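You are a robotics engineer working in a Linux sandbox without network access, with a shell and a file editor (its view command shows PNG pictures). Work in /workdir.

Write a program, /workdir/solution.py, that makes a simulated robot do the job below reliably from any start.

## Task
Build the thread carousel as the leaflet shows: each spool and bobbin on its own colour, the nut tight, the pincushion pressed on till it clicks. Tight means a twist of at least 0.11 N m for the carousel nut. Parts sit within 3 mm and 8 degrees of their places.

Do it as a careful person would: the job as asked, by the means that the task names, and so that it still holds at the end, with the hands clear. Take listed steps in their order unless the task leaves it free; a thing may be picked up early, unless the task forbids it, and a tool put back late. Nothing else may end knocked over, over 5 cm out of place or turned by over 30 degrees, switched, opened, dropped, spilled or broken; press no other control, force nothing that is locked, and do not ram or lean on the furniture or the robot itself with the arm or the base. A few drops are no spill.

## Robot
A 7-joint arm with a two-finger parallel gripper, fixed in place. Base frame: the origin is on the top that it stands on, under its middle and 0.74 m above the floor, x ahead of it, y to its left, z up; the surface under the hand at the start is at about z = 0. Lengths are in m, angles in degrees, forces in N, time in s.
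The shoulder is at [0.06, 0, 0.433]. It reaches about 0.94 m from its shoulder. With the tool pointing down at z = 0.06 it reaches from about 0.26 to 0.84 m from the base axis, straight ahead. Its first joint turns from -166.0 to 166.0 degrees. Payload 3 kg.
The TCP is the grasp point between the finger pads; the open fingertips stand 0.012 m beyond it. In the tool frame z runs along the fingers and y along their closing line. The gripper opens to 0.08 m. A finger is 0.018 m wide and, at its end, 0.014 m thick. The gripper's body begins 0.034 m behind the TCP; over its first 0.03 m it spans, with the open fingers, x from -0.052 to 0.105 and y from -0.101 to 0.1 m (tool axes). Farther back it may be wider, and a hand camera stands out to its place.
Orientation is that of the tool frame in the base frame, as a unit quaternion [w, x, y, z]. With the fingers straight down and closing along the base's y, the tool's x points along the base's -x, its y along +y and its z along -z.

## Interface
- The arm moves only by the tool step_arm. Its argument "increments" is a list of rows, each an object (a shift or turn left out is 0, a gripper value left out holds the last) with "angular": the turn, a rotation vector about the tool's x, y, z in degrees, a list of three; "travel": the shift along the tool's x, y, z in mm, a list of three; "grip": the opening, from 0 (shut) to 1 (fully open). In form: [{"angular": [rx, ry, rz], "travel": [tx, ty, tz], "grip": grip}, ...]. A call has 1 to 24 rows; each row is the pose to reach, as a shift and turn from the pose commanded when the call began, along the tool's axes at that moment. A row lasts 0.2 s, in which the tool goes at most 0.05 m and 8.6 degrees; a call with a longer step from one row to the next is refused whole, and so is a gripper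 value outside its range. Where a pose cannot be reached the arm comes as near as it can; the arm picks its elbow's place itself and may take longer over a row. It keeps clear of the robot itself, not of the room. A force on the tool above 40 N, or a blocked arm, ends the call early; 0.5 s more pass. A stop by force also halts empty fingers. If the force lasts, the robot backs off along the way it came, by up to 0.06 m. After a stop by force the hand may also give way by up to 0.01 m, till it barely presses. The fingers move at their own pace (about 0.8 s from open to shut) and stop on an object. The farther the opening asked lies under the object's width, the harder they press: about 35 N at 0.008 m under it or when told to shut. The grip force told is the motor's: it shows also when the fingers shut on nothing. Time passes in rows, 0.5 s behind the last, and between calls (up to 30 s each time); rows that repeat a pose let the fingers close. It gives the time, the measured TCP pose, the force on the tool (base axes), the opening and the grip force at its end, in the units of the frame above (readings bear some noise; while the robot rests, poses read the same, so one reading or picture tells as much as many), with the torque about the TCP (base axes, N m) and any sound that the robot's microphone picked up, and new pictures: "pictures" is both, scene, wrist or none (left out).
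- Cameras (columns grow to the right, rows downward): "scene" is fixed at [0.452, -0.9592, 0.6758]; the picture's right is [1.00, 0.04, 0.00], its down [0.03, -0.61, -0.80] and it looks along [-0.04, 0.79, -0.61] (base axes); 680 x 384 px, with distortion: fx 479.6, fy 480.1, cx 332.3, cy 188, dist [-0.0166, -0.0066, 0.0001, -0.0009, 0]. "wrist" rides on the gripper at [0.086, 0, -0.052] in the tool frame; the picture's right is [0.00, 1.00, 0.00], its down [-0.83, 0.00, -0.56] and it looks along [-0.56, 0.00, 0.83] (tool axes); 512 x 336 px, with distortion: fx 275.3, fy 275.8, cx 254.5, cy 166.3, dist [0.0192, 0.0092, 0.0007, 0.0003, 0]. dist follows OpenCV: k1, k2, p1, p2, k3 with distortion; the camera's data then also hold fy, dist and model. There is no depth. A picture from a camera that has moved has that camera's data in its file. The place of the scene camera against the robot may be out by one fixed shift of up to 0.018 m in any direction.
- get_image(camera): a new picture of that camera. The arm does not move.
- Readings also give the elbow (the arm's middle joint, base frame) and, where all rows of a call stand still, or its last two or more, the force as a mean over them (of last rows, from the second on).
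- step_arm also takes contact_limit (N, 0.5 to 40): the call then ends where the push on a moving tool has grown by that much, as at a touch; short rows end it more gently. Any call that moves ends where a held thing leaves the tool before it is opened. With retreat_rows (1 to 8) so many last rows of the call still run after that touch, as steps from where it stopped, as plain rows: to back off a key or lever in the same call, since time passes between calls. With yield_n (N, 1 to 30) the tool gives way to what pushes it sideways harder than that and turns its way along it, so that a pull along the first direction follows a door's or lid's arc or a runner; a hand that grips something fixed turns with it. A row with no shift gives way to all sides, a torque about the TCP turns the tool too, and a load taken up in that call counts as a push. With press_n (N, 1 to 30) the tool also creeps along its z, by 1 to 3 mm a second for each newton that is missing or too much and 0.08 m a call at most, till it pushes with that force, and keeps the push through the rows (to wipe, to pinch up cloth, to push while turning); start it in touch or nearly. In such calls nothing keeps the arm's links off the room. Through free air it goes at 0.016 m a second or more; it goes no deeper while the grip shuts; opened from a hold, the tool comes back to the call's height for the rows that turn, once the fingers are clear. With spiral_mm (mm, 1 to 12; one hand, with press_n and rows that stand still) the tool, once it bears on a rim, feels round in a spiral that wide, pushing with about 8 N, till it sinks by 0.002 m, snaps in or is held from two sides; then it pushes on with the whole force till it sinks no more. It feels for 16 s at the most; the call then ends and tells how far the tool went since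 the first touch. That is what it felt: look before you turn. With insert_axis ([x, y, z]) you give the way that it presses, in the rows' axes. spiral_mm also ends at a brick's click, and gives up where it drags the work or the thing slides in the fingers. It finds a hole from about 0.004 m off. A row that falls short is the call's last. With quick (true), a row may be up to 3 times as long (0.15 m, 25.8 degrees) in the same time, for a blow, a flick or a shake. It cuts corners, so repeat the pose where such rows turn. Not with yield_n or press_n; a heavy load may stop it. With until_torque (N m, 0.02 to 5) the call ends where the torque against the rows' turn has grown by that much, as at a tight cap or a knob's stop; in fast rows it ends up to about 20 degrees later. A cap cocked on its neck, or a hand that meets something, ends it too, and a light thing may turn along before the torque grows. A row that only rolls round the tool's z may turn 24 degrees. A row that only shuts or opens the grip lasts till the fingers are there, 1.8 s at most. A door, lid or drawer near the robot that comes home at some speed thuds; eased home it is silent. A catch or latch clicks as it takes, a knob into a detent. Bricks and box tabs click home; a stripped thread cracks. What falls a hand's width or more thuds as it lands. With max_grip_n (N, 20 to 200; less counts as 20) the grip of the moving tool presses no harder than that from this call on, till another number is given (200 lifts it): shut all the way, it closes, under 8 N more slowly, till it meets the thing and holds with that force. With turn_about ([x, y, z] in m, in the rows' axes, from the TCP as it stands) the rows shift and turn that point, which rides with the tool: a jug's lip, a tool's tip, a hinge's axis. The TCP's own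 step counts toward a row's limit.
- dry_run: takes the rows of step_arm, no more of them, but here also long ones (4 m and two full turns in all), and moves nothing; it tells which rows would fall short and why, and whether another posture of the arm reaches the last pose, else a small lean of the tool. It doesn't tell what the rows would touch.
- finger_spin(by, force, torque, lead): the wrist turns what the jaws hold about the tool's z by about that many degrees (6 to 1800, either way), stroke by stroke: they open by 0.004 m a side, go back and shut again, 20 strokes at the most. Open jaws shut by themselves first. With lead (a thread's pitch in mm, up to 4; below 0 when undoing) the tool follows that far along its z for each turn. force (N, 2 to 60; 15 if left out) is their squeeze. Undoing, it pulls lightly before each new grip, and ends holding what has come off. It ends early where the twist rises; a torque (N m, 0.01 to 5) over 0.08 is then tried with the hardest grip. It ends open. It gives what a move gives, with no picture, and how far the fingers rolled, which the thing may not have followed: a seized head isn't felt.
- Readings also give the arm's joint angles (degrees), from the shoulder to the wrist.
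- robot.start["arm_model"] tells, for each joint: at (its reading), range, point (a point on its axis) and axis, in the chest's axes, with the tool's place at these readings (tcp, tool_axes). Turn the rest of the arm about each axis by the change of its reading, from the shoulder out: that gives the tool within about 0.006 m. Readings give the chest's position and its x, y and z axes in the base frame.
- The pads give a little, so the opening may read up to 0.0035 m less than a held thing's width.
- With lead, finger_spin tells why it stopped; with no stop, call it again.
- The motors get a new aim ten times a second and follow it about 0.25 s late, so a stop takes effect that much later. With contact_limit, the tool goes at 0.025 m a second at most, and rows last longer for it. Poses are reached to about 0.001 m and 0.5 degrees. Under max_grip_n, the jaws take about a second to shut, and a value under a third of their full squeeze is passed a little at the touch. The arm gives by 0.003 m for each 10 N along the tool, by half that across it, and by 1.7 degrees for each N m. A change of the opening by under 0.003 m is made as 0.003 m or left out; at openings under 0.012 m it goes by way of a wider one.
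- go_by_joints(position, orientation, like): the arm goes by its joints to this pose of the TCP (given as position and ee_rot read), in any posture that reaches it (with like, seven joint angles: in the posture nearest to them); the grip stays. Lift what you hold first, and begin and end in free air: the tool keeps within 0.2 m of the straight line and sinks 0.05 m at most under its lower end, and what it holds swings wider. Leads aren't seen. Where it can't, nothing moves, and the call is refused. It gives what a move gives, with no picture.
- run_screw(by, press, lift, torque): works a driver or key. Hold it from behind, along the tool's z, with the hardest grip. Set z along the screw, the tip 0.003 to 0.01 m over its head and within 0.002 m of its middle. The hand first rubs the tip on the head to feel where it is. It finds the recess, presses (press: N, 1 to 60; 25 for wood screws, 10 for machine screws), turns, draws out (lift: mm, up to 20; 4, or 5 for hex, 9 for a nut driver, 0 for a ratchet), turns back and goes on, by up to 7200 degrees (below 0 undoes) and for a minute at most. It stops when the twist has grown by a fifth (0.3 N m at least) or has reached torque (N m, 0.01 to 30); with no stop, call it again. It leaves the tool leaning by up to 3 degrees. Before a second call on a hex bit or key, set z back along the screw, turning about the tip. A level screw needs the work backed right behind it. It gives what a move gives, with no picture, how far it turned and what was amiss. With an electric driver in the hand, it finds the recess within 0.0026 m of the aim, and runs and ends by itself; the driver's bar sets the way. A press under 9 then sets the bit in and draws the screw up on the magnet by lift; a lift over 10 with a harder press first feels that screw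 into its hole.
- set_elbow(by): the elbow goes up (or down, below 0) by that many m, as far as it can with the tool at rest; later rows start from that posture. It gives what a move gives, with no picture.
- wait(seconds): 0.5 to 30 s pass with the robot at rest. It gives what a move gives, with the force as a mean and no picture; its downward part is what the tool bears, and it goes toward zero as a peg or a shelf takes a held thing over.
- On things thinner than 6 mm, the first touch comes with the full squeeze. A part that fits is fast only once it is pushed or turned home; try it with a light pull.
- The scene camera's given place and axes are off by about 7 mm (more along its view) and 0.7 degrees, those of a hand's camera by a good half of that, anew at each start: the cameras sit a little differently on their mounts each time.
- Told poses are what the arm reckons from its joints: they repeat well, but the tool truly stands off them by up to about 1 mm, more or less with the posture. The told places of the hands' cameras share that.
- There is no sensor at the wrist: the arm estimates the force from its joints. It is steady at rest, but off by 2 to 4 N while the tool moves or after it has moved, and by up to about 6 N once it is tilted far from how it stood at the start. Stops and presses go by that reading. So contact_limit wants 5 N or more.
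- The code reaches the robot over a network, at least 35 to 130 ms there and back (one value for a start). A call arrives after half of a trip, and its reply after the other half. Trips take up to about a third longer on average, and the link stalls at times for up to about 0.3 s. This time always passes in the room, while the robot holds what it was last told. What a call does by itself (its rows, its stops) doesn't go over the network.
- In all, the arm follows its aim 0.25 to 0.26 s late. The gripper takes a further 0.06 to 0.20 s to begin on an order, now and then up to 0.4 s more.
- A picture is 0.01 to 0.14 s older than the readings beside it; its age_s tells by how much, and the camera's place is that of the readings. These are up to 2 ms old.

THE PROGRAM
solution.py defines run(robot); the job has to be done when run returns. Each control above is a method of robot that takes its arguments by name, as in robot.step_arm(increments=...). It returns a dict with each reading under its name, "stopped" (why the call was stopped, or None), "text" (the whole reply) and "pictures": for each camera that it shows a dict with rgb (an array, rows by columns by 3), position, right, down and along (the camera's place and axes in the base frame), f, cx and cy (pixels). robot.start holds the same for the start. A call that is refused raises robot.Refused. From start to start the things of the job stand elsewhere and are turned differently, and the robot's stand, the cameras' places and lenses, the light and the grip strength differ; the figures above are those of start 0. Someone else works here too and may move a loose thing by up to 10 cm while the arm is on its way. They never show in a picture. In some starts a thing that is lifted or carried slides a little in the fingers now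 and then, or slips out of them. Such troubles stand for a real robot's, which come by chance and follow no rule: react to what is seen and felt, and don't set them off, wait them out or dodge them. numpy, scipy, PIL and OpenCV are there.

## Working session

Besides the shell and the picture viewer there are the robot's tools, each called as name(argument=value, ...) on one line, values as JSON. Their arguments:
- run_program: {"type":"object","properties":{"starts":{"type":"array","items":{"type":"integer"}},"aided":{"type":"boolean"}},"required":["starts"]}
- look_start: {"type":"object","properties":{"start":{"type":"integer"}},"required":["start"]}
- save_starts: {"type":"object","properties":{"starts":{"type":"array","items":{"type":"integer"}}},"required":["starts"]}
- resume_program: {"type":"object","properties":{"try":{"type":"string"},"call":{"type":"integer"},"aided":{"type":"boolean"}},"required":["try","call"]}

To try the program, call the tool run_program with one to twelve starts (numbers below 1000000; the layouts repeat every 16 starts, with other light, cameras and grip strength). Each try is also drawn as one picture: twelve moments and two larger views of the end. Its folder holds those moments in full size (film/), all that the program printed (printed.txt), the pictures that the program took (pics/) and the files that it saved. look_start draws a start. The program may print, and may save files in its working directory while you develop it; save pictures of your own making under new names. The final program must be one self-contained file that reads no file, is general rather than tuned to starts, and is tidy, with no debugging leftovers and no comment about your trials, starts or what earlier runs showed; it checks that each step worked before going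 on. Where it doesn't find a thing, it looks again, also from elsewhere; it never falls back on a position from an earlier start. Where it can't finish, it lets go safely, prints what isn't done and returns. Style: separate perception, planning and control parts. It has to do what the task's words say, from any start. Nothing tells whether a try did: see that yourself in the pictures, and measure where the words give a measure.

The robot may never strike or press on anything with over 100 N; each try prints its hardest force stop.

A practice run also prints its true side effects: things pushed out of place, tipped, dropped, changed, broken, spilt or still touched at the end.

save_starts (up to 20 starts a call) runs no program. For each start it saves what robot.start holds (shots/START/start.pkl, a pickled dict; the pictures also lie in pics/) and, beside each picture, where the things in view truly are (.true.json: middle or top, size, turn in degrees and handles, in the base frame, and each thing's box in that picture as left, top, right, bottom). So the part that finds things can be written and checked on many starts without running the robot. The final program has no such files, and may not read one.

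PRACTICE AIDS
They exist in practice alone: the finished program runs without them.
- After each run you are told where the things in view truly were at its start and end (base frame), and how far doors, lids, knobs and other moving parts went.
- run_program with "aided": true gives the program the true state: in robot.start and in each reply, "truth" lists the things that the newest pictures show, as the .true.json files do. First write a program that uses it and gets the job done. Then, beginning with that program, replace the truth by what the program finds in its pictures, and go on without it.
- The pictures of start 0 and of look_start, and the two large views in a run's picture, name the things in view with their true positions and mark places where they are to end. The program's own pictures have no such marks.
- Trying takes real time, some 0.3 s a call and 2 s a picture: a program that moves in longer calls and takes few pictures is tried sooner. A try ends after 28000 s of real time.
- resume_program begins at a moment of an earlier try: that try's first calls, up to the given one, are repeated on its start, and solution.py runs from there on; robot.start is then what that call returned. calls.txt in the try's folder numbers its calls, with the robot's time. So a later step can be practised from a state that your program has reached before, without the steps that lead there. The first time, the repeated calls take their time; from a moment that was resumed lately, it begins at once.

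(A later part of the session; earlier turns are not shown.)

```bash
cd /workdir && cat src/75_survey.py src/90_job.py
```

```text
# =============================================================================
# Keeping track of the parts
# =============================================================================

def pad_axes(tool):
    """Columns: level along the pads, across them, and up along them."""
    across = tool.R[:, 1]
    sideways = unit(np.cross(across, UP))
    return np.column_stack([sideways, across, np.cross(sideways, across)])


class Surveyor:
    """Keeps the world's parts in step with what the hand's camera sees."""

    BOARD, TABLE = (0.47, 0.27), (0.7, 0.45)
    # Parts that are easy to tell come first, so that they can be masked in the search for the rest.
    SEARCH_ORDER = ["large tier", "foot", "small tier", "pincushion", "dish", *SPOOLS, "nut", "red bobbin",
                    "green bobbin", "blue bobbin", "yellow bobbin", "first ring", "second ring"]

    def __init__(self, cell):
        self.cell, self.world = cell, cell.world

    def take_stock(self):
        """Finds the board, calibrates the hand's camera and finds every part."""
        views = self.cell.find_board()
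        for name in self.SEARCH_ORDER[:2]:
            if not self.search(name, views, self.world.mat, self.BOARD):
                views += self.cell.sweep()
                if not self.search(name, views, self.world.mat, self.BOARD):
                    raise Trouble(f"the {name} is not in sight")
        self.cell.unknown_height = 0.08
        views = self.cell.calibrate(self.world.parts["large tier"], views) + self.cell.sweep()
        self.cell.place_board(views, 0.02)
        missing = [name for name in self.SEARCH_ORDER
                   if not self.search(name, views, self.world.mat, self.BOARD)]
        for name in missing:
            self.find_again(name)
        self.cell.unknown_height = 0.0

    def search(self, name, views, middle, half_sizes, aloft=False):
        """Looks for the part in a rectangle and records its pose. Returns whether it was found."""
        sighting = Finder(self.world, name, views, aloft).search(middle, half_sizes)
        found = sighting is not None and (sighting.sharp if aloft else sighting.sure)
        if found:
            self.world.put(name, sighting.pose)
        return found

    def views_of(self, point, distance, earlier=()):
        """The earlier views and two more from other sides."""
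        views = list(earlier)
        for _ in range(2):
            views.append(self.cell.look_at(point, distance, unlike=views))
        return views

    def find_again(self, name):
        """Looks round the place where the part was last, on the board and the carousel, then farther off."""
        views = []
        if name in self.world.parts:
            views = self.views_of(self.world.parts[name].p, 0.34)
            if self.search(name, views, self.world.parts[name], (0.16, 0.16)):
                return
        views += self.cell.sweep()
        if self.search(name, views, self.world.mat, self.BOARD):
            return
        if "foot" in self.world.built and name != "foot":
            foot = self.world.parts["foot"]
            around = self.views_of(foot.p, 0.22, self.views_of(foot.p, 0.22))
            if self.search(name, around, foot, (0.08, 0.08), aloft=True):
                return
        for x, y in ((0.5, 0), (0.3, -0.3), (-0.1, -0.3), (-0.45, 0.1)):
            with suppress(NoWay):
                views.append(self.cell.look_at(self.world.mat.world([x, y, 0]), 0.4))
        if not self.search(name, views, self.world.mat, self.TABLE):
            raise Trouble(f"the {name} is not in sight")

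    def inspect(self, name):
        """Measures a loose part and its neighbours from near by. Returns the views."""
        for _ in range(3):
            pose = self.world.parts[name]
            views = self.views_of(pose.p, 0.17 + SHAPES[name].radius)
            aloft = self.world.is_on_carousel(name)
            finder = Finder(self.world, name, views, aloft)
            sighting = finder.improve(finder.refine(pose))
            if sighting.sharp if aloft else sighting.sure:
                self.world.put(name, sighting.pose)
                self.watch(views, name)
                return views
            if not self.search(name, views, pose, (0.12, 0.12), aloft):
                self.find_again(name)
        raise Trouble(f"the {name} cannot be made out")

    def watch(self, views, target):
        """Follows the other loose parts that these views show."""
        for name in self.world.loose():
            pose = self.world.parts[name]
            if name == target or norm(pose.p - self.world.parts[target].p) > 0.2 + SHAPES[name].radius:
                continue
            finder = Finder(self.world, name, views)
            sighting = finder.judge(pose)
            if sighting.seen > 1.0 and not sighting.sure:
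                sighting = finder.refine(pose)
                if sighting.sure:
                    self.world.put(name, sighting.pose)
                elif sighting.paint < 0 and not self.search(name, views, pose, (0.12, 0.12)):
                    self.find_again(name)

    def confirm(self, name, view, earlier):
        """The part's pose if this last view before the grasp still shows it, else None."""
        pose, aloft = self.world.parts[name], self.world.is_on_carousel(name)
        now = Finder(self.world, name, [view], aloft)
        sighting = now.judge(now.fitted(pose, (1.5, 1.5, 1.5, 3, 3, 10), rough=1.5 * MM))
        gone = sighting.paint < 0 and sighting.edges < 0.55
        if sighting.seen > 0.4 and (gone or norm(sighting.pose.p - pose.p) > 3 * MM):
            return None
        return Finder(self.world, name, earlier + [view], aloft).refine(pose).pose

    def just_gripped(self, hold, view):
        """The hold as this view shows it, the closing fingers having nudged the part a little."""
        finder = Finder(self.world, hold.name, [view], aloft=True)
        axes = pad_axes(view.tool)
        pose = finder.fitted(view.tool @ hold.pose, (0.4, 0.3, 0.6, 0.3, 0.5, 0.3), axes, 1.5 * MM)
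        return Hold(hold.name, view.tool.inverse() @ pose, axes[:, 2] @ view.tool.R)

    def in_hand(self, hold, view):
        """The hold as this view shows it. A part may have slid down between the pads, or swung round."""
        finder = Finder(self.world, hold.name, [view], aloft=True)
        pose, axes = view.tool @ hold.pose, pad_axes(view.tool)

        def slid(start, slack=(0.1, 0.3, 2, 0.3, 0.5, 0.3), rough=1.5 * MM):
            return finder.judge(finder.fitted(start, slack, axes, rough))

        best = slid(pose)
        falls = np.arange(-0.006, min(hold.shape.height, 0.03) + 0.012, 0.003)
        lower = best_of([slid(pose.moved(-fall * axes[:, 2])) for fall in falls])
        best = lower if lower.merit > best.merit + 0.15 else best
        if best.edges < 0.72:
            starts = [pose.moved(-fall * view.tool.R @ hold.up) for fall in np.arange(0.003, 0.02, 0.004)]
            starts += [Pose(best.pose.p, turn(axes[:, 1], angle) @ pose.R) for angle in range(-36, 37, 12)]
            others = [slid(start, (2, 0.3, 2, 2, 15, 5)) for start in starts]
            if hold.shape.pegs:
                hub = pose.world(0.3 * hold.shape.height * UP)
                for angle, twist in product(range(-16, 17, 8), (-9, 0, 9)):
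                    R = turn(axes[:, 1], angle)
                    start = Pose(hub + R @ (pose.p - hub), R @ pose.R @ turn(UP, twist))
                    others.append(slid(start, (5, 1, 5, 5, 15, 15), 3 * MM))
            other = best_of(others)
            best = other if other.merit > best.merit + 0.65 else best
        if hold.name == "nut":
            other = slid(best.pose @ NUT_TURNED_OVER)
            best = other if other.merit > best.merit + 0.15 else best
        turned = angle_between(best.pose.axis, pose.axis) > 2 or bool(hold.shape.pegs)
        changed = turned or norm(best.pose.p - pose.p) > 0.4 * MM
        return replace(hold, pose=view.tool.inverse() @ best.pose) if changed else hold

    def follow_carrier(self, carrier, views, held=None):
        """Brings the foot or a tier on it up to date. Returns whether it is where it was thought.

        Once the foot is covered, the topmost tier shows where its post stands.
        """
        name = self.world.topmost() if carrier == "foot" else carrier
        world = self.world.without()
        if held:
            world.parts[held.name] = views[0].tool @ held.pose
        finder, pose = Finder(world, name, views, aloft=True), world.parts[name]
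        slack = (2, 2, 0.15, 0.05, 0.05, 20) if name == "foot" else (1.5, 1.5, 0.3, 0.5, 0.5, 20)
        sighting = finder.judge(finder.fitted(pose, slack, rough=2 * MM))
        found = sighting.sure or (sighting.edges > 0.75 and sighting.seen > 0.3)
        if found:
            (self.world.put if name == carrier else self.world.put_with_carousel)(name, sighting.pose)
        return found or sighting.seen < 0.4

    def foot_in_place(self):
        """Looks past the held tier, which will hide the foot once it is over the post."""
        pose = self.world.parts["foot"]
        finder = Finder(self.world, "foot", self.views_of(pose.p - 0.05 * UP, 0.36), aloft=True)
        sighting = finder.judge(finder.fitted(pose, (2, 2, 0.15, 0.05, 0.05, 20)))
        return sighting.paint > 0.1 and sighting.edges > 0.4 and norm(sighting.pose.p - pose.p) < 4 * MM

    def find_carousel(self):
        """Finds the carousel anew, by its topmost tier or else the foot. Returns whether it had moved."""
        name = self.world.topmost()
        before = self.world.parts[name]
        if name == "foot":
            self.inspect(name)
            return norm(self.world.parts[name].p - before.p) > 2 * MM
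        views, sightings = self.views_of(before.p, 0.32), []
        bare = Finder(self.world.without(*self.world.built), name, views, aloft=True)
        for pose in [before] + bare.level_guesses(before, 0.12, 8):
            for rough in (8 * MM, 4 * MM, 2 * MM):
                world = self.world.without()
                world.put_with_carousel(name, pose)
                finder = Finder(world, name, views, aloft=True)
                pose = finder.fitted(pose, (8, 8, 0.3, 0.3, 0.3, 20), rough=rough)
            sightings.append(finder.judge(pose))
        best = best_of(sightings)
        if not best.sure or best.edges < 0.65:
            raise Moved("the carousel cannot be made out")
        self.world.put_with_carousel(name, best.pose)
        return norm(best.pose.p - before.p) > 2 * MM or angle_between(best.pose.R[:, 0], before.R[:, 0]) > 3

    def on_seat(self, name):
        """Looks for the part on its post or peg and records where it is. Returns whether it is home."""
        views = []
        for _ in range(3):
            views = self.views_of(self.world.seat(name)[0].p, 0.17 + SHAPES[name].radius, views)
            if not self.follow_carrier(CARRIERS[name], views):
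                with suppress(Moved):
                    self.find_carousel()
            seat, rise = self.world.seat(name)
            R = swing(self.world.parts[name].axis, seat.axis) @ self.world.parts[name].R
            finder = Finder(self.world, name, views, aloft=True)
            sighting = self.on_axis(finder, Pose(seat.p, R))
            if not sighting.sharp:
                sighting = best_of([self.on_axis(finder, Pose(seat.p + up * seat.axis, R))
                                    for up in np.arange(0, rise + 0.003, 0.004)])
            if sighting.sharp and norm(sighting.pose.p - seat.p) < 2.5 * MM:
                self.world.parts[name] = Pose(seat.p, swing(sighting.pose.axis, seat.axis) @ sighting.pose.R)
                return True
        self.world.parts[name] = sighting.pose if sighting.sharp else Pose(seat.p, R)
        return False

    @staticmethod
    def on_axis(finder, pose):
        """Fits a part that can only turn about its axis and shift a little."""
        if finder.shape.pegs and finder.judge(pose).paint < 0.5:
            pose = max((pose @ Pose(np.zeros(3), turn(UP, angle)) for angle in range(0, 360, 6)),
                       key=lambda turned: finder.judge(turned).paint)
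        return finder.judge(finder.fitted(pose, (2, 2, 3, 2, 2, 20)))

# =============================================================================
# The job
# =============================================================================

class Job:
    """Takes the leaflet's steps in their order and checks each before the next."""

    ROUNDS = 12  # attempts at one step
    BUMPS = 3    # unforeseen contacts before the job is given up

    def __init__(self, robot):
        self.cell = Workcell(robot)
        self.world = self.cell.world
        self.planner = Planner(self.cell.kinematics)
        self.surveyor = Surveyor(self.cell)
        self.handler = Handler(self.cell, self.surveyor, self.planner)
        self.carousel_moved = False
        self.bumps = 0

    def run(self):
        self.surveyor.take_stock()
        self.persist(self.stand, "foot")
        self.make_room()
        for name in ORDER[1:]:
            self.persist(self.build, name)
        self.cell.park()

    def persist(self, step, name):
        """Repeats a step till it reports success."""
        for _ in range(self.ROUNDS):
            try:
                self.recover()
                if step(name):
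                    return
            except Trouble as trouble:
                print(f"{name}: {trouble}")
                self.carousel_moved |= isinstance(trouble, Moved)
                self.bumps += isinstance(trouble, Bump)
                if self.bumps >= self.BUMPS:
                    raise
        raise Trouble(f"no attempt at the {name} succeeded")

    def recover(self):
        """Empties the hand, and finds the carousel if it has been moved."""
        self.cell.check_grip()
        if self.cell.held:
            self.handler.set_down()
        if self.carousel_moved:
            self.handler.false_alarm = not self.surveyor.find_carousel()
            self.carousel_moved = False
            if "large tier" not in self.world.built:
                self.make_room()

    def stand(self, name):
        """Sees to it that the foot stands level and wholly on the mat."""
        views = self.surveyor.inspect(name)
        pose = self.world.parts[name]
        if pose.axis[2] > 0.9999 and (self.world.ground(pose.p + circle((0, 0), 0.055, 0)) == MAT[5]).all():
            self.world.built.append(name)
            return True
        in_the_way = self.planner.choose_site(self.world)
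        if in_the_way:
            self.move_aside(in_the_way[0])
        else:
            self.move_aside(name, views)
        return False

    def make_room(self):
        """Moves away the parts that the tiers would shut in."""
        for name in ORDER[3:]:
            if self.bumps < self.BUMPS and not self.planner.can_take(self.world.ahead(name), name):
                with suppress(Trouble):
                    self.persist(self.move_aside, name)

    def move_aside(self, name, views=None, patience=2):
        """Puts the part on a free spot and returns True, or else only makes it easier to take."""
        views = views or self.surveyor.inspect(name)
        pick = self.planner.removal(self.world, name)
        blocker = not pick and patience and self.planner.blocker(self.world, name)
        if blocker:
            self.move_aside(blocker, patience=patience - 1)
            return False
        pick = pick or self.planner.removal(self.world, name, (FINE, replace(ROUGH, berth=FINE.berth)))
        if not pick:
            raise Trouble(f"there is no way to take the {name}")
        self.handler.pick(pick, views)
        self.handler.set_down()
        return True

    def build(self, name):
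        """Puts the part on its seat, unless it has fallen there. Returns False if it was only moved."""
        if not (self.world.lift_off(name) and name not in FASTENED and self.surveyor.on_seat(name)):
            views = self.surveyor.inspect(name)
            pick = self.planner.transfer(self.world, name)
            if pick is None:
                self.move_aside(name, views)
                return False
            self.handler.pick(pick, views)
            self.handler.install()
            if name not in FASTENED and not self.surveyor.on_seat(name):
                raise Trouble(f"the {name} is not on its seat")
        self.world.built.append(name)
        return True

    def give_up(self, trouble):
        """Empties the hand where nothing can fall, clears the work, and says what is left."""
        print(f"Stopped: {trouble}.")
        with suppress(Trouble):
            if self.cell.held:
                self.handler.set_down()
            self.cell.park()
        print("Not done:", ", ".join(name for name in ORDER if name not in self.world.built))


def run(robot):
    job = Job(robot)
    try:
        job.run()
    except Exception as fault:  # Whatever has gone wrong, the hand is left empty and clear.
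        job.give_up(fault)
```

```bash
cd /workdir && cat src/80_handle.py src/60_ctrl.py
```

```text
# =============================================================================
# Handling the parts
# =============================================================================

class Handler:
    """Takes parts, puts them on the post or a peg, and sets them down."""

    SQUEEZE = 25        # N between the fingers
    TOUCH = 6           # N that count as a contact
    PRESS = 33          # N, at the most, for the pincushion's click
    TIGHT = 0.18        # N m on the nut
    PITCH_MM = 1.25     # of the nut's thread
    FULL_THREAD = 1500  # degrees that the nut runs, at the least, before it seats
    # Offsets in mm from the axis, at which a part is tried on its post or peg.
    PROBES = ((0, 0), (0, 0), (0.9, 0), (-0.9, 0), (0, 0.9), (0, -0.9), (1.8, 0), (-1.8, 0))

    def __init__(self, cell, surveyor, planner):
        self.cell, self.arm, self.world = cell, cell.arm, cell.world
        self.surveyor, self.planner = surveyor, planner
        self.false_alarm = False

    def expect_in_place(self, carrier, in_place):
        """A doubt about the carousel's place counts, unless a close look has just proved it unfounded."""
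        if not in_place and not self.false_alarm:
            raise Moved(f"the {carrier} is not where it was")

    def go_to(self, station):
        """Travels to the station's entry and makes sure that the arm can do the errand from there."""
        try:
            self.cell.travel(station.entry, station.posture)
            if not self.arm.can_follow(line(station.entry, station.pose, 0.02)):
                raise NoWay("the arm cannot reach all the way")
        except (NoWay, Bump):
            self.planner.refused.append(station.pose)
            raise

    def back_off(self, pose):
        self.arm.move(pose, 0.012)

    def pick(self, station, views):
        """Takes a part, after a last look from just above it, and checks that it is held."""
        name = station.hold.name
        self.arm.set_opening(station.opening)
        self.go_to(station)
        planned = self.world.parts[name]
        seen = self.surveyor.confirm(name, self.cell.look(), views)
        if seen is None:
            raise Trouble(f"the {name} has moved")
        self.world.put(name, seen)
        goal, entry = station.pose.moved(seen.p - planned.p), station.entry.moved(seen.p - planned.p)
        arrived = self.arm.follow([entry] + line(entry, goal, 0.003) + [goal], contact_limit=self.TOUCH)
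        if not arrived and norm(self.arm.pose.p - goal.p) > 2 * MM:
            self.back_off(entry)
            self.planner.refused.append(station.pose)
            raise Trouble(f"the hand met something on its way to the {name}")
        self.arm.set_opening(0.0, max_grip_n=self.SQUEEZE, pictures="wrist")
        if abs(self.arm.opening - station.hold.width) > 0.005:
            self.arm.set_opening(station.opening)
            self.back_off(entry)
            self.planner.refused.append(station.pose)
            raise Trouble(f"the fingers did not close on the {name}")
        view = self.cell.last_view()
        self.cell.held = self.surveyor.just_gripped(Hold.squared(name, view.tool.inverse() @ seen), view)
        del self.world.parts[name]
        self.back_off(entry)
        self.cell.check_grip()

    def feel_hold(self):
        """Measures the held part anew, and notices if it has been lost. Returns the view."""
        view = self.cell.look()
        if self.arm.opening < self.cell.held.width - 0.003:
            self.cell.check_grip()
        self.cell.held = self.surveyor.in_hand(self.cell.held, view)
        return view

    def aim(self):
        """Lines the held part up just over its post or peg. Returns the tool's pose with it home."""
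        name = self.cell.held.name
        carrier = CARRIERS[name]
        for look in range(5):
            view = self.feel_hold()
            self.expect_in_place(carrier, self.surveyor.follow_carrier(carrier, [view], self.cell.held))
            if name in FASTENED and abs(self.cell.held.pitch) > grip_of(name).pitches[1] + 5:
                raise Trouble(f"the {name} has turned in the fingers")
            seat, rise = self.world.seat(name)
            part, told = view.tool @ self.cell.held.pose, self.arm.told
            R = seat.R @ part.R.T if SHAPES[name].pegs else swing(part.axis, seat.axis)
            R = R if np.degrees(norm(rotation_vector(R))) > 2 else np.eye(3)
            lower_end = part.p - self.cell.held.shape.height / 2 * (part.axis - seat.axis @ R)
            home = Pose(seat.p + R @ (told.p - lower_end), R @ told.R)
            hover = home.moved((rise + 0.003) * seat.axis)
            if look and norm(hover.p - told.p) < 0.9 * MM:
                break
            self.arm.move(hover, 0.004, contact_limit=self.TOUCH + 4)
            if self.arm.reading["stopped"] or norm(self.arm.pose.p - self.arm.told.p) > 2.5 * MM:
                self.back_off(told)
                self.cell.check_grip()
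                raise Moved(f"the {name} met something over the {carrier}")
        return home

    def lower(self, home, offset, end):
        """Comes down at an offset in mm from the axis, till a touch or the height end. Returns the height."""
        seat, rise = self.world.seat(self.cell.held.name)
        across = home.R[:, 1]
        aside = (offset[0] * unit(np.cross(across, seat.axis)) + offset[1] * across) * MM
        hover = home.moved((rise + 0.003) * seat.axis + aside)
        inside = home.moved(max(rise - 0.004, end) * seat.axis + aside)
        last = inside if end >= rise - 0.004 else home.moved(end * seat.axis)
        path = [hover] * 2 + line(hover, inside, 0.001) + line(inside, last, 0.003) + [last]
        touch = self.TOUCH + 4 if self.cell.held.name == "pincushion" else self.TOUCH
        for _ in range(3):
            arrived = self.arm.follow(path, contact_limit=touch)
            height = (self.arm.pose.p - home.p) @ seat.axis
            if arrived or not end + 0.004 < height < rise - 0.012:
                break
            path = line(self.arm.told, last, 0.002) + [last]  # It only rubs on the post.
        return height

    def thread(self, station):
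        """Lowers the held part onto its post or peg as far as the hand can go with it."""
        name = self.cell.held.name
        self.go_to(station)
        seat, rise = self.world.seat(name)
        entered = rise - 0.005
        if name == "nut":
            # The nut drops only a little onto the thread, so the post's top is felt first.
            home = self.aim()
            entered = self.lower(home, (0, 4), rise - 0.004) - 1.2 * MM
            self.back_off(self.arm.told.moved(0.005 * seat.axis))
            if entered > rise + 0.004:
                raise Trouble("the nut meets the post too soon")
        for offset in self.PROBES:
            home = self.aim()
            end = max(((station.pose @ self.cell.held.pose).p - seat.p) @ seat.axis, 0.0)
            if self.lower(home, offset, end) < max(end + 0.002, entered):
                return
            self.back_off(home.moved((rise + 0.006) * seat.axis))
        raise Trouble(f"the {name} does not go on")

    def press_home(self):
        """Pushes the held part along the post till it clicks, or else tries it with a light pull."""
        axis, start = self.world.parts["foot"].axis, self.arm.told
        for depth in np.arange(0.002, 0.022, 0.002):
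            if self.arm.clicked or self.arm.force @ axis > self.PRESS:
                break
            self.arm.move(start.moved(-depth * axis), 0.001)
        self.arm.move(Pose(self.arm.pose.p, start.R), 0.002)
        if not self.arm.clicked and self.arm.move(self.arm.told.moved(0.005 * axis), 0.0005, contact_limit=5):
            self.back_off(self.arm.told.moved(0.02 * axis))
            raise Trouble(f"the {self.cell.held.name} did not click")

    def screw_down(self):
        """Turns the nut down its whole thread till it is tight, with the tool along the post."""
        seat, hold = self.world.seat("nut")[0], self.cell.held
        self.world.parts["nut"], self.cell.held = self.arm.pose @ hold.pose, None
        height, turned = (self.arm.pose.p - seat.p) @ seat.axis, 0.0
        for angle in (180, 900, 900, 600, 600, 600):
            tight = self.arm.spin(angle, self.PITCH_MM, self.TIGHT)
            turned += self.arm.reading["fingers rolled"]
            sunk = min(turned / 360 * self.PITCH_MM * MM, height - hold.pose.p[2] + 0.001)
            upright = swing(self.arm.told.axis, -seat.axis) @ self.arm.told.R
            self.arm.move(Pose(seat.p + (height - sunk) * seat.axis, upright))
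            if tight and self.arm.spin(30, self.PITCH_MM, self.TIGHT):
                if turned > self.FULL_THREAD:
                    return
                break
        self.unscrew(hold)
        raise Trouble("the nut did not run down its thread")

    def unscrew(self, hold):
        """Takes the nut off again, so that it can be started afresh."""
        for _ in range(4):
            self.arm.spin(-1200, -self.PITCH_MM)
            if self.arm.opening < hold.width + 0.001:
                self.cell.held = hold
                del self.world.parts["nut"]
                break
        self.back_off(self.arm.told.moved(0.04 * self.world.parts["foot"].axis))

    def let_go(self, opening, back):
        hold = self.cell.held
        if hold:
            self.arm.set_opening(opening)
            self.world.parts[hold.name], self.cell.held = self.arm.pose @ hold.pose, None
        self.back_off(self.arm.told.moved(back))

    def install(self):
        """Puts the held part on its seat. The nut and the pincushion are felt to become fast there."""
        name = self.cell.held.name
        if name == "large tier":
            self.expect_in_place("foot", self.surveyor.foot_in_place())
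        station = self.planner.seating(self.world, self.cell.held)
        if station is None:
            raise Trouble(f"the {name} cannot be put on as it is held")
        self.arm.clicked = False
        self.thread(station)
        if name == "nut":
            self.screw_down()
        elif name == "pincushion":
            self.press_home()
        self.let_go(station.opening, station.back + 0.01 * UP)
        self.world.parts[name].p = self.world.seat(name)[0].p
        self.false_alarm = False

    def set_down(self):
        """Lowers the held part onto a free spot of the mat and lets go."""
        name = self.cell.held.name
        for station in self.planner.set_downs(self.world, self.cell.held)[:4]:
            try:
                self.go_to(station)
            except NoWay:
                continue
            self.feel_hold()
            descent = line(station.entry, station.pose, 0.003) + [station.pose]
            self.arm.follow(descent, contact_limit=self.TOUCH)
            self.let_go(station.opening, station.back)
            return
        raise Trouble(f"there is no place for the {name}")

# =============================================================================
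# Control
# =============================================================================

class Trouble(Exception):
    """A step did not go as planned; the caller may look again and retry."""


class NoWay(Trouble):
    """A move was not begun, as the arm cannot make it."""


class Bump(Trouble):
    """The arm was stopped on a way that was thought to be free."""


class Moved(Trouble):
    """The carousel has to be found anew."""


class Arm:
    """Moves the tool, keeping track of the pose that the robot was last told."""

    SHORT = "out of reach, approached as far as the arm can"

    def __init__(self, robot):
        self.robot = robot
        self.reading = robot.start
        self.told = self.pose
        self.clicked = False

    @property
    def pose(self):
        w, x, y, z = self.reading["ee_rot"]
        return Pose(np.array(self.reading["position"]), Rotation.from_quat([x, y, z, w]).as_matrix())

    @property
    def posture(self):
        return np.radians(self.reading["joint angles"])

    @property
    def opening(self):
        return self.reading["opening"]

    @property
    def force(self):
        return np.array(self.reading.get("mean force") or self.reading["ft_force"])

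    def note(self, reading, told=None):
        """Takes in a reply; after a stop the robot aims at about where it stands."""
        self.reading = reading
        arrived = told is not None and not reading["stopped"] and self.SHORT not in reading
        self.told = told if arrived else self.pose
        self.clicked |= any(sound in (reading.get("heard") or "") for sound in ("snap", "click"))
        return arrived

    def rows(self, poses):
        steps = [self.told.inverse() @ pose for pose in poses]
        return [{"travel": (step.p / MM).tolist(),
                 "angular": np.degrees(rotation_vector(step.R)).tolist()} for step in steps]

    def call(self, control, **arguments):
        try:
            return getattr(self.robot, control)(**arguments)
        except self.robot.Refused as refusal:
            raise NoWay(f"{control} was refused: {refusal}") from None

    def can_follow(self, poses):
        return not self.call("dry_run", increments=self.rows(poses)).get("would fall short")

    def follow(self, poses, opening=None, pictures="none", **options):
        """Runs one row for each pose. Returns whether the last one was reached without a stop."""
        for first in range(0, len(poses), 20):
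            part = poses[first:first + 20]
            rows = self.rows(part)
            if opening is not None:
                rows[0]["grip"] = float(np.clip(opening / FULL_OPENING, 0, 1))
            shown = pictures if first + 20 >= len(poses) else "none"
            if not self.note(self.call("step_arm", increments=rows, pictures=shown, **options), part[-1]):
                return False
        return True

    def move(self, pose, step=0.02, **options):
        """Goes straight to the pose, at most step in a row, and eases into it."""
        path = line(self.told, pose, step)
        before = path[-2] if len(path) > 1 else self.told
        return self.follow(path[:-1] + [before.toward(pose, 0.75), pose, pose], **options)

    def rest(self, rows=1, **options):
        return self.follow([self.told] * rows, **options)

    def set_opening(self, opening, **options):
        self.rest(2, opening=opening, **options)

    def spin(self, angle, lead_mm, torque=0.3):
        """Screws what stands between the fingers on or off. Returns whether the twist rose to the torque."""
        self.note(self.call("finger_spin", by=angle, force=15, torque=torque, lead=lead_mm))
        stopped = self.reading["stopped"] or ""
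        if "nothing" in stopped:
            raise Trouble("there is nothing between the fingers to turn")
        return "rose to the torque" in stopped

    def go_by_joints(self, pose, posture):
        x, y, z, w = Rotation.from_matrix(pose.R).as_quat().tolist()
        reading = self.call("go_by_joints", position=pose.p.tolist(), orientation=[w, x, y, z],
                            like=np.degrees(posture).tolist())
        return self.note(reading, pose)
```

```bash
cd /workdir && cat src/35_find.py
```

```text
# =============================================================================
# Perception: finding parts by their colours
# =============================================================================

# Hue and its half width in degrees, then the ranges of saturation and of brightness.
PAINTS = {
    "red": (0, 8, 0.30, 1, 0, 2), "orange": (21, 5, 0.33, 1, 0, 2), "yellow": (55, 12, 0.29, 1, 0, 2),
    "green": (128, 20, 0.16, 1, 0, 2), "blue": (-133, 12, 0.18, 1, 0, 2),
    "purple": (-80, 20, 0.13, 1, 0, 2), "wood": (44, 17, 0.07, 0.22, 0.3, 2),
    "brass": (44, 8, 0.16, 0.31, 0.2, 2), "teal": (182, 18, 0.055, 0.15, 0, 0.6),
    "brown": (19, 9, 0.11, 0.33, 0, 0.6), "white": (30, 60, 0, 0.055, 0.45, 2),
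    "sheen": (68, 20, 0.045, 0.27, 0.8, 2),
}
LEADING_PAINT = {"foot": "teal", "ring": "brass", "tier": "wood", "dish": "white", "nut": "brown",
                 "pincushion": "red"}


def leading_paint(name):
    return LEADING_PAINT.get(name.split()[-1], name.split()[0])


def hues(view):
    """Hue, saturation and brightness of each pixel, less the camera's tint. Burnt-out white stays white."""
    if "hues" not in view.cache:
        white = view.camera.white
        r, g, b = np.moveaxis(np.minimum(view.smooth / white, 1 / white.max()), 2, 0)
        u, v = r - (g + b) / 2, 0.866 * (g - b)
        view.cache["hues"] = (np.degrees(np.arctan2(v, u)), np.hypot(u, v) / (r + g + b + 0.06),
                              np.maximum(np.maximum(r, g), b))
    return view.cache["hues"]


def busyness(view):
    """0 on plain surfaces and straight edges, 1 where edges run several ways, as on a small part."""
    if "busy" not in view.cache:
        light = np.log(view.smooth.mean(2) + 0.15)
        dx, dy = (cv2.Sobel(light, cv2.CV_32F, *order, scale=1 / 8) for order in ((1, 0), (0, 1)))
        blur = 0.005 * view.f[0] / max(view.pose.p[2], 0.1)
        a, b, c = (cv2.GaussianBlur(m, (0, 0), blur) for m in (dx * dx, dx * dy, dy * dy))
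        weaker = np.sqrt(np.maximum((a + c) / 2 - np.hypot((a - c) / 2, b), 0))
        view.cache["busy"] = np.clip((weaker - 0.005) / 0.008, 0, 1)
    return view.cache["busy"]


def likeness(view, paint):
    """1 where a pixel has this paint, -1 where it has not, 0 where it is too dark to tell."""
    if paint not in PAINTS:
        return np.zeros(view.open.shape, np.float32)
    if paint not in view.cache:
        hue, saturation, value = hues(view)
        middle, half, weak, strong, dark, bright = PAINTS[paint]
        off_hue = (np.abs(wrap(hue - middle)) - half) / (0.4 * half + 2)
        if paint == "white":
            off_hue = np.minimum(off_hue, (saturation - 0.015) / 0.01)
        off = np.max([off_hue, (weak - saturation) / (0.4 * weak + 0.01), (saturation - strong) / 0.06,
                      (dark - value) / 0.15, (value - bright) / 0.15], axis=0)
        share = np.clip(1 - off, 0, 1)
        if paint == "white":
            share *= busyness(view)
        if paint in ("brass", "wood"):
            burnt_out = np.clip((view.smooth[..., :2].min(2) - 0.9) / 0.05, 0, 1)
            glare = np.maximum(burnt_out, (likeness(view, "sheen") + 1) / 2)
            share = np.maximum(share, 0.8 * glare * busyness(view))
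        view.cache[paint] = ((2 * share - 1) * np.clip((value - 0.05) / 0.1, 0, 1)).astype(np.float32)
    return view.cache[paint]


def unexplained(view, world, *without):
    """1 for the pixels that show neither the leaflet, the robot nor a part already placed."""
    mask = view.open.copy()
    view.fill(mask, world.leaflet.world(corners(LEAFLET)), 0)
    for box in ROBOT_BODY:
        view.fill(mask, corners(box), 0)
    for shape, pose in world.others(*without):
        for body in shape.bodies:
            view.fill(mask, pose.world(body.points), 0)
    return cv2.erode(mask, np.ones((3, 3), np.uint8)).astype(np.float32)


def paint_scores(shape, p, R, views, masks, others=()):
    """For many poses, the area whose colours agree less the area that does not, and the area seen."""
    skin = shape.skin
    points = p[:, None] + skin.points @ R.transpose(0, 2, 1)
    agreeing, seen = np.zeros((2, len(p)))
    for view, mask in zip(views, masks):
        toward = np.einsum("hi,hij->hj", unit(view.pose.p - p), R)
        areas = np.maximum(toward @ skin.areas.T, 0) * min(1.0, 0.35 / norm(view.pose.p - p[0]))
        at = np.clip(np.rint(view.project(points)).astype(int), 0, view.size - 1)
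        at = at[..., 1] * view.size[0] + at[..., 0]
        areas *= mask.ravel()[at] * unhidden(view, points.reshape(-1, 3), in_front(
            view, shape, Pose(p[0]), others)).reshape(at.shape)
        for paint in set(skin.materials) & set(PAINTS):
            own = skin.materials == paint
            agreeing += (areas[:, own] * likeness(view, paint).ravel()[at[:, own]]).sum(1)
            seen += areas[:, own].sum(1)
    return agreeing / shape.reach ** 2, seen / shape.reach ** 2


def edge_score(shape, pose, views, others):
    """The share of the model's outline that lies on edges in the pictures."""
    found = total = 0.0
    for view in views:
        edge = outline(shape, pose, view, in_front(view, shape, pose, others))
        if len(edge.points) >= 8:
            offsets, strengths = find_edges(view, edge, 1.5)
            found += edge.weights @ (np.exp(-(offsets / 1.2) ** 2) * np.minimum(strengths / 0.04, 1))
            total += edge.weights.sum()
    return found / (total + 10)


def attitudes(shape):
    """The ways in which a part may lie, and how unusual each is."""
    if shape.pegs:
        return np.array([turn(UP, a) for a in range(0, 360, 15)]), np.zeros(24)
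    tilts = [(0, 1, 0.0), (18, 6, 0.06), (38, 10, 0.08), (64, 12, 0.12), (90, 24, 0.03)]
    if shape.radius > 0.04:
        tilts = tilts[:1]
    elif any(shape is SHAPES[name] for name in FASTENED):
        tilts += [(134, 12, 0.03), (180, 1, 0.1)]
    found = [(turn(level(a), tilt), oddness) for tilt, count, oddness in tilts
             for a in np.arange(count) * 360 / count if not (shape.reversible and tilt == 90 and a >= 180)]
    return np.array([R for R, _ in found]), np.array([oddness for _, oddness in found])


def resting_height(world, shape, p, R):
    """How high the middle of the part lies when it touches the ground, for many poses."""
    rim = shape.points[::4] @ R.transpose(0, 2, 1)
    return (world.ground(p[:, None] + rim) - rim[..., 2]).max(1)


def settled(world, shape, pose):
    """The pose squarely standing or lying on the ground that is near this one, if any is."""
    tilt = angle_between(pose.axis, UP)
    if 25 < tilt < 70 or 110 < tilt < 160:
        return None
    axis = unit(pose.axis * [1, 1, 0]) if 70 <= tilt <= 110 else UP * np.sign(pose.axis[2])
    R = swing(pose.axis, axis) @ pose.R
    rise = -(shape.points @ R[2]).min()
    grounds = world.ground(pose.p + circle((0, 0), 0.003, 0.0, 6))
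    return Pose(np.array([*pose.p[:2], rise + grounds[np.abs(grounds + rise - pose.p[2]).argmin()]]), R)


def leaning(world, shape, pose):
    """The pose of a standing part that has tipped off an edge of the mat or the rack, if it would."""
    R = np.array([turn(axis, angle) for axis in world.mat.R.T[:2] for angle in range(-42, 43, 2)])
    R = R @ swing(pose.axis, UP) @ pose.R
    heights = resting_height(world, shape, np.tile(pose.p, (len(R), 1)), R)
    best = heights.argmin()
    return Pose(np.array([*pose.p[:2], heights[best]]), R[best]) if R[best, 2, 2] < 0.9999 else None


@dataclass
class Sighting:
    """A pose with the shares of its colours and edges that agree, and how much of it was seen."""
    pose: Pose
    paint: float = 0.0
    edges: float = 0.0
    seen: float = 0.0
    square: bool = False

    @property
    def merit(self):
        return (self.paint + 3 * self.edges + 0.2 * self.square) * self.seen / (self.seen + 0.3)

    @property
    def sure(self):
        return self.paint > 0.0 and self.paint + 2 * self.edges > 1.3 and self.seen > 0.4

    @property
    def sharp(self):
        """Sure by its outline too, so that a tier's colour dot cannot pass for it."""
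        return self.sure and self.edges > 0.5


def best_of(sightings):
    return max(sightings, key=lambda sighting: sighting.merit, default=None)


class Finder:
    """Looks for one part in some views, among the other parts of the world."""

    def __init__(self, world, name, views, aloft=False):
        """A part that is aloft, in the hand or on the carousel, may show in front of the others."""
        self.world, self.name, self.shape = world.without(name), name, SHAPES[name]
        self.views, self.others = views, world.screens(name)
        self.masks = [view.open if aloft else unexplained(view, world, name) for view in views]

    def best_views(self, pose, count=5):
        """The views that show most of the part from nearest, with their masks."""
        points = pose.world(self.shape.skin.points[::5])
        worth = [(view.shows(view.project(points)) & (view.pose.local(points)[:, 2] > 0.03)).mean() ** 2
                 / norm(view.pose.p - pose.p) for view in self.views]
        chosen = [k for k in np.argsort(worth)[::-1][:count] if worth[k] > 0.1]
        return [self.views[k] for k in chosen], [self.masks[k] for k in chosen]

    def judge(self, pose, square=False):
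        views, masks = self.best_views(pose)
        agreeing, seen = paint_scores(self.shape, pose.p[None], pose.R[None], views, masks, self.others)
        return Sighting(pose, agreeing[0] / (seen[0] + 1e-6),
                        edge_score(self.shape, pose, views, self.others), seen[0], square)

    def fitted(self, pose, slack, frame=np.eye(3), rough=3 * MM):
        """Fits the edges, which may at first be off by about rough."""
        views, _ = self.best_views(pose)
        if not views:
            return pose
        first = max(2.0, rough * views[0].f[0] / norm(views[0].pose.p - pose.p))
        spreads = np.geomspace(first, 1.2, 6 + int(first / 3))
        return fit(self.shape, pose, views, self.others, spreads, slack, frame=frame)

    def apart(self, square, pose):
        """How far a pose, once lifted out of the ground, is from one that is squarely at rest."""
        around = pose.p + circle((0, 0), 0.003, 0.0, 6)
        lowest = resting_height(self.world, self.shape, around, np.tile(pose.R, (6, 1, 1))).min()
        lifted = np.array([*pose.p[:2], max(pose.p[2], min(lowest, square.p[2]))])
        return norm(lifted - square.p) + self.shape.radius * norm(cross(square.axis, pose.axis))

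    def refine(self, guess):
        """Fits the part freely and as squarely at rest, and takes what suits the pictures better."""
        free = self.fitted(guess, (5, 5, 5, 20, 20, 20))
        found = [self.judge(free)]
        for pose in (settled(self.world, self.shape, guess), settled(self.world, self.shape, free)):
            if pose and not any(norm(pose.p - s.pose.p) < 1.5 * MM and s.square for s in found):
                pose = self.fitted(pose, (5, 5, 0.15, 0.02, 0.02, 20))
                rest = resting_height(self.world, self.shape, pose.p[None], pose.R[None])[0]
                found.append(self.judge(pose, square=abs(rest - pose.p[2]) < 2 * MM))
        tipped = free.axis[2] > 0.7 and leaning(self.world, self.shape, free)
        if tipped:
            found.append(self.judge(self.fitted(tipped, (5, 5, 2, 5, 5, 20))))
        best = best_of(found)
        alike = [s for s in found if s.square and s.sure and self.apart(s.pose, best.pose) < 3 * MM]
        best = best_of(alike) or best
        if self.shape.reversible and best.pose.axis[2] < 0:
            best.pose = best.pose @ Pose(np.zeros(3), turn([1, 0, 0], 180))
        return best

    def places(self, middle, half_sizes, count):
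        """Points where the part's leading paint gathers, in a rectangle in line with the mat."""
        cell = 0.004
        x, y = np.meshgrid(*(np.arange(-half, half, cell) for half in half_sizes))
        grid = middle.p + np.dstack([x, y, 0 * x]) @ self.world.mat.R.T
        grid[..., 2] = min(self.shape.height / 2, 0.008) + np.maximum(self.world.ground(grid), MAT[5])
        blur = 0.45 * self.shape.radius / cell
        votes, seen = np.zeros((2, *x.shape), np.float32)
        for view, mask in zip(self.views, self.masks):
            paint = np.maximum(likeness(view, leading_paint(self.name)), 0)
            votes += on_plane(view, paint * mask, grid)
            seen += on_plane(view, mask, grid)
        votes = cv2.GaussianBlur(votes, (0, 0), blur) / (cv2.GaussianBlur(seen, (0, 0), blur) + 0.5)
        peaks = (votes >= cv2.dilate(votes, np.ones((5, 5)))) & (votes > max(0.03, 0.3 * votes.max()))
        return grid[peaks][np.argsort(-votes[peaks])[:count]]

    def guesses(self, place, count):
        """The poses near a place whose colours agree best, in unlike attitudes."""
        views, masks = self.best_views(Pose(place), 4)
        axes, oddness = attitudes(self.shape)
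        p = np.tile(place, (len(axes), 1))
        ring = np.vstack([np.zeros(3), circle((0, 0), 1.0, 0.0, 7)])
        R = np.repeat(axes, len(ring), axis=0)
        for step in np.geomspace(0.004 + 0.4 * self.shape.radius, 0.0015, 5 + int(self.shape.radius / 0.02)):
            tried = (p[:, None] + step * ring).reshape(-1, 3)
            tried[:, 2] = resting_height(self.world, self.shape, tried, R)
            scores = paint_scores(self.shape, tried, R, views, masks)[0].reshape(len(axes), -1)
            p = tried.reshape(len(axes), -1, 3)[np.arange(len(axes)), scores.argmax(1)]
        scores = scores.max(1) - oddness * np.abs(scores).max()
        chosen = []
        for k in np.argsort(-scores):
            if scores[k] > 0 and all(angle_between(axes[k, :, 2], pose.axis) > 24 for pose in chosen):
                chosen.append(Pose(p[k], axes[k]))
        return chosen[:count]

    def level_guesses(self, pose, span, count):
        """The poses whose colours agree best among all level shifts and turns of this one."""
        x, y = np.meshgrid(*[np.arange(-span, span + MM, 0.01)] * 2)
        p = pose.p + np.column_stack([x.ravel(), y.ravel(), np.zeros(x.size)])
        found = []
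        for R in (turn(UP, angle) @ pose.R for angle in range(0, 360, 12)):
            scores = paint_scores(self.shape, p, np.tile(R, (len(p), 1, 1)), self.views, self.masks)[0]
            found.append((scores.max(), Pose(p[scores.argmax()], R)))
        return [guess for _, guess in sorted(found, key=lambda pair: -pair[0])[:count]]

    def improve(self, sighting):
        """Tries the part in the other attitudes that this one could be mistaken for."""
        if sighting is None or sighting.paint < -0.2:
            return sighting
        sighting = self.either_way_up(sighting)
        if sighting.edges > 0.72:
            return sighting
        return self.either_way_up(best_of([sighting] + self.afresh(sighting.pose)))

    def either_way_up(self, sighting):
        if self.name != "nut":
            return sighting
        return best_of([sighting, self.refine(sighting.pose @ NUT_TURNED_OVER)])

    def afresh(self, pose):
        """The best few fits from all the part's attitudes on the spot of this pose."""
        if self.shape.radius > 0.04:
            sole = Pose(self.shape.height / 2 * UP)
            stand = (pose @ sole.inverse()).p
            starts = [Pose(stand, R @ swing(pose.axis, UP) @ pose.R) @ sole for R in [np.eye(3)] + [
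                turn(level(a), tilt) for tilt in (3, 6.5) for a in range(0, 360, 45)]]
        else:
            R = attitudes(self.shape)[0]
            heights = resting_height(self.world, self.shape, np.tile(pose.p, (len(R), 1)), R)
            starts = [Pose(np.array([*pose.p[:2], (z + pose.p[2]) / 2]), axes) for z, axes in zip(heights, R)]
        views, _ = self.best_views(pose, 3)
        spread = max(2.0, 2 * MM * views[0].f[0] / norm(views[0].pose.p - pose.p)) if views else 0
        tried = [fit(self.shape, start, views, self.others, (spread, spread, 2)) for start in starts if views]
        tried.sort(key=lambda p: -edge_score(self.shape, p, views, self.others))
        return [self.refine(start) for start in tried[:3]]

    def search(self, middle, half_sizes):
        """The best sighting within a rectangle round the pose middle, or None."""
        guesses = [self.guesses(place, 3) for place in self.places(middle, half_sizes, 4)]
        firsts = [(self.refine(poses[0]), poses[1:]) for poses in guesses if poses]
        least = 0.7 * max((first.merit for first, _ in firsts), default=0)
        return self.improve(best_of([first for first, _ in firsts] + [
            self.refine(pose) for first, rest in firsts if first.merit >= least for pose in rest]))
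```

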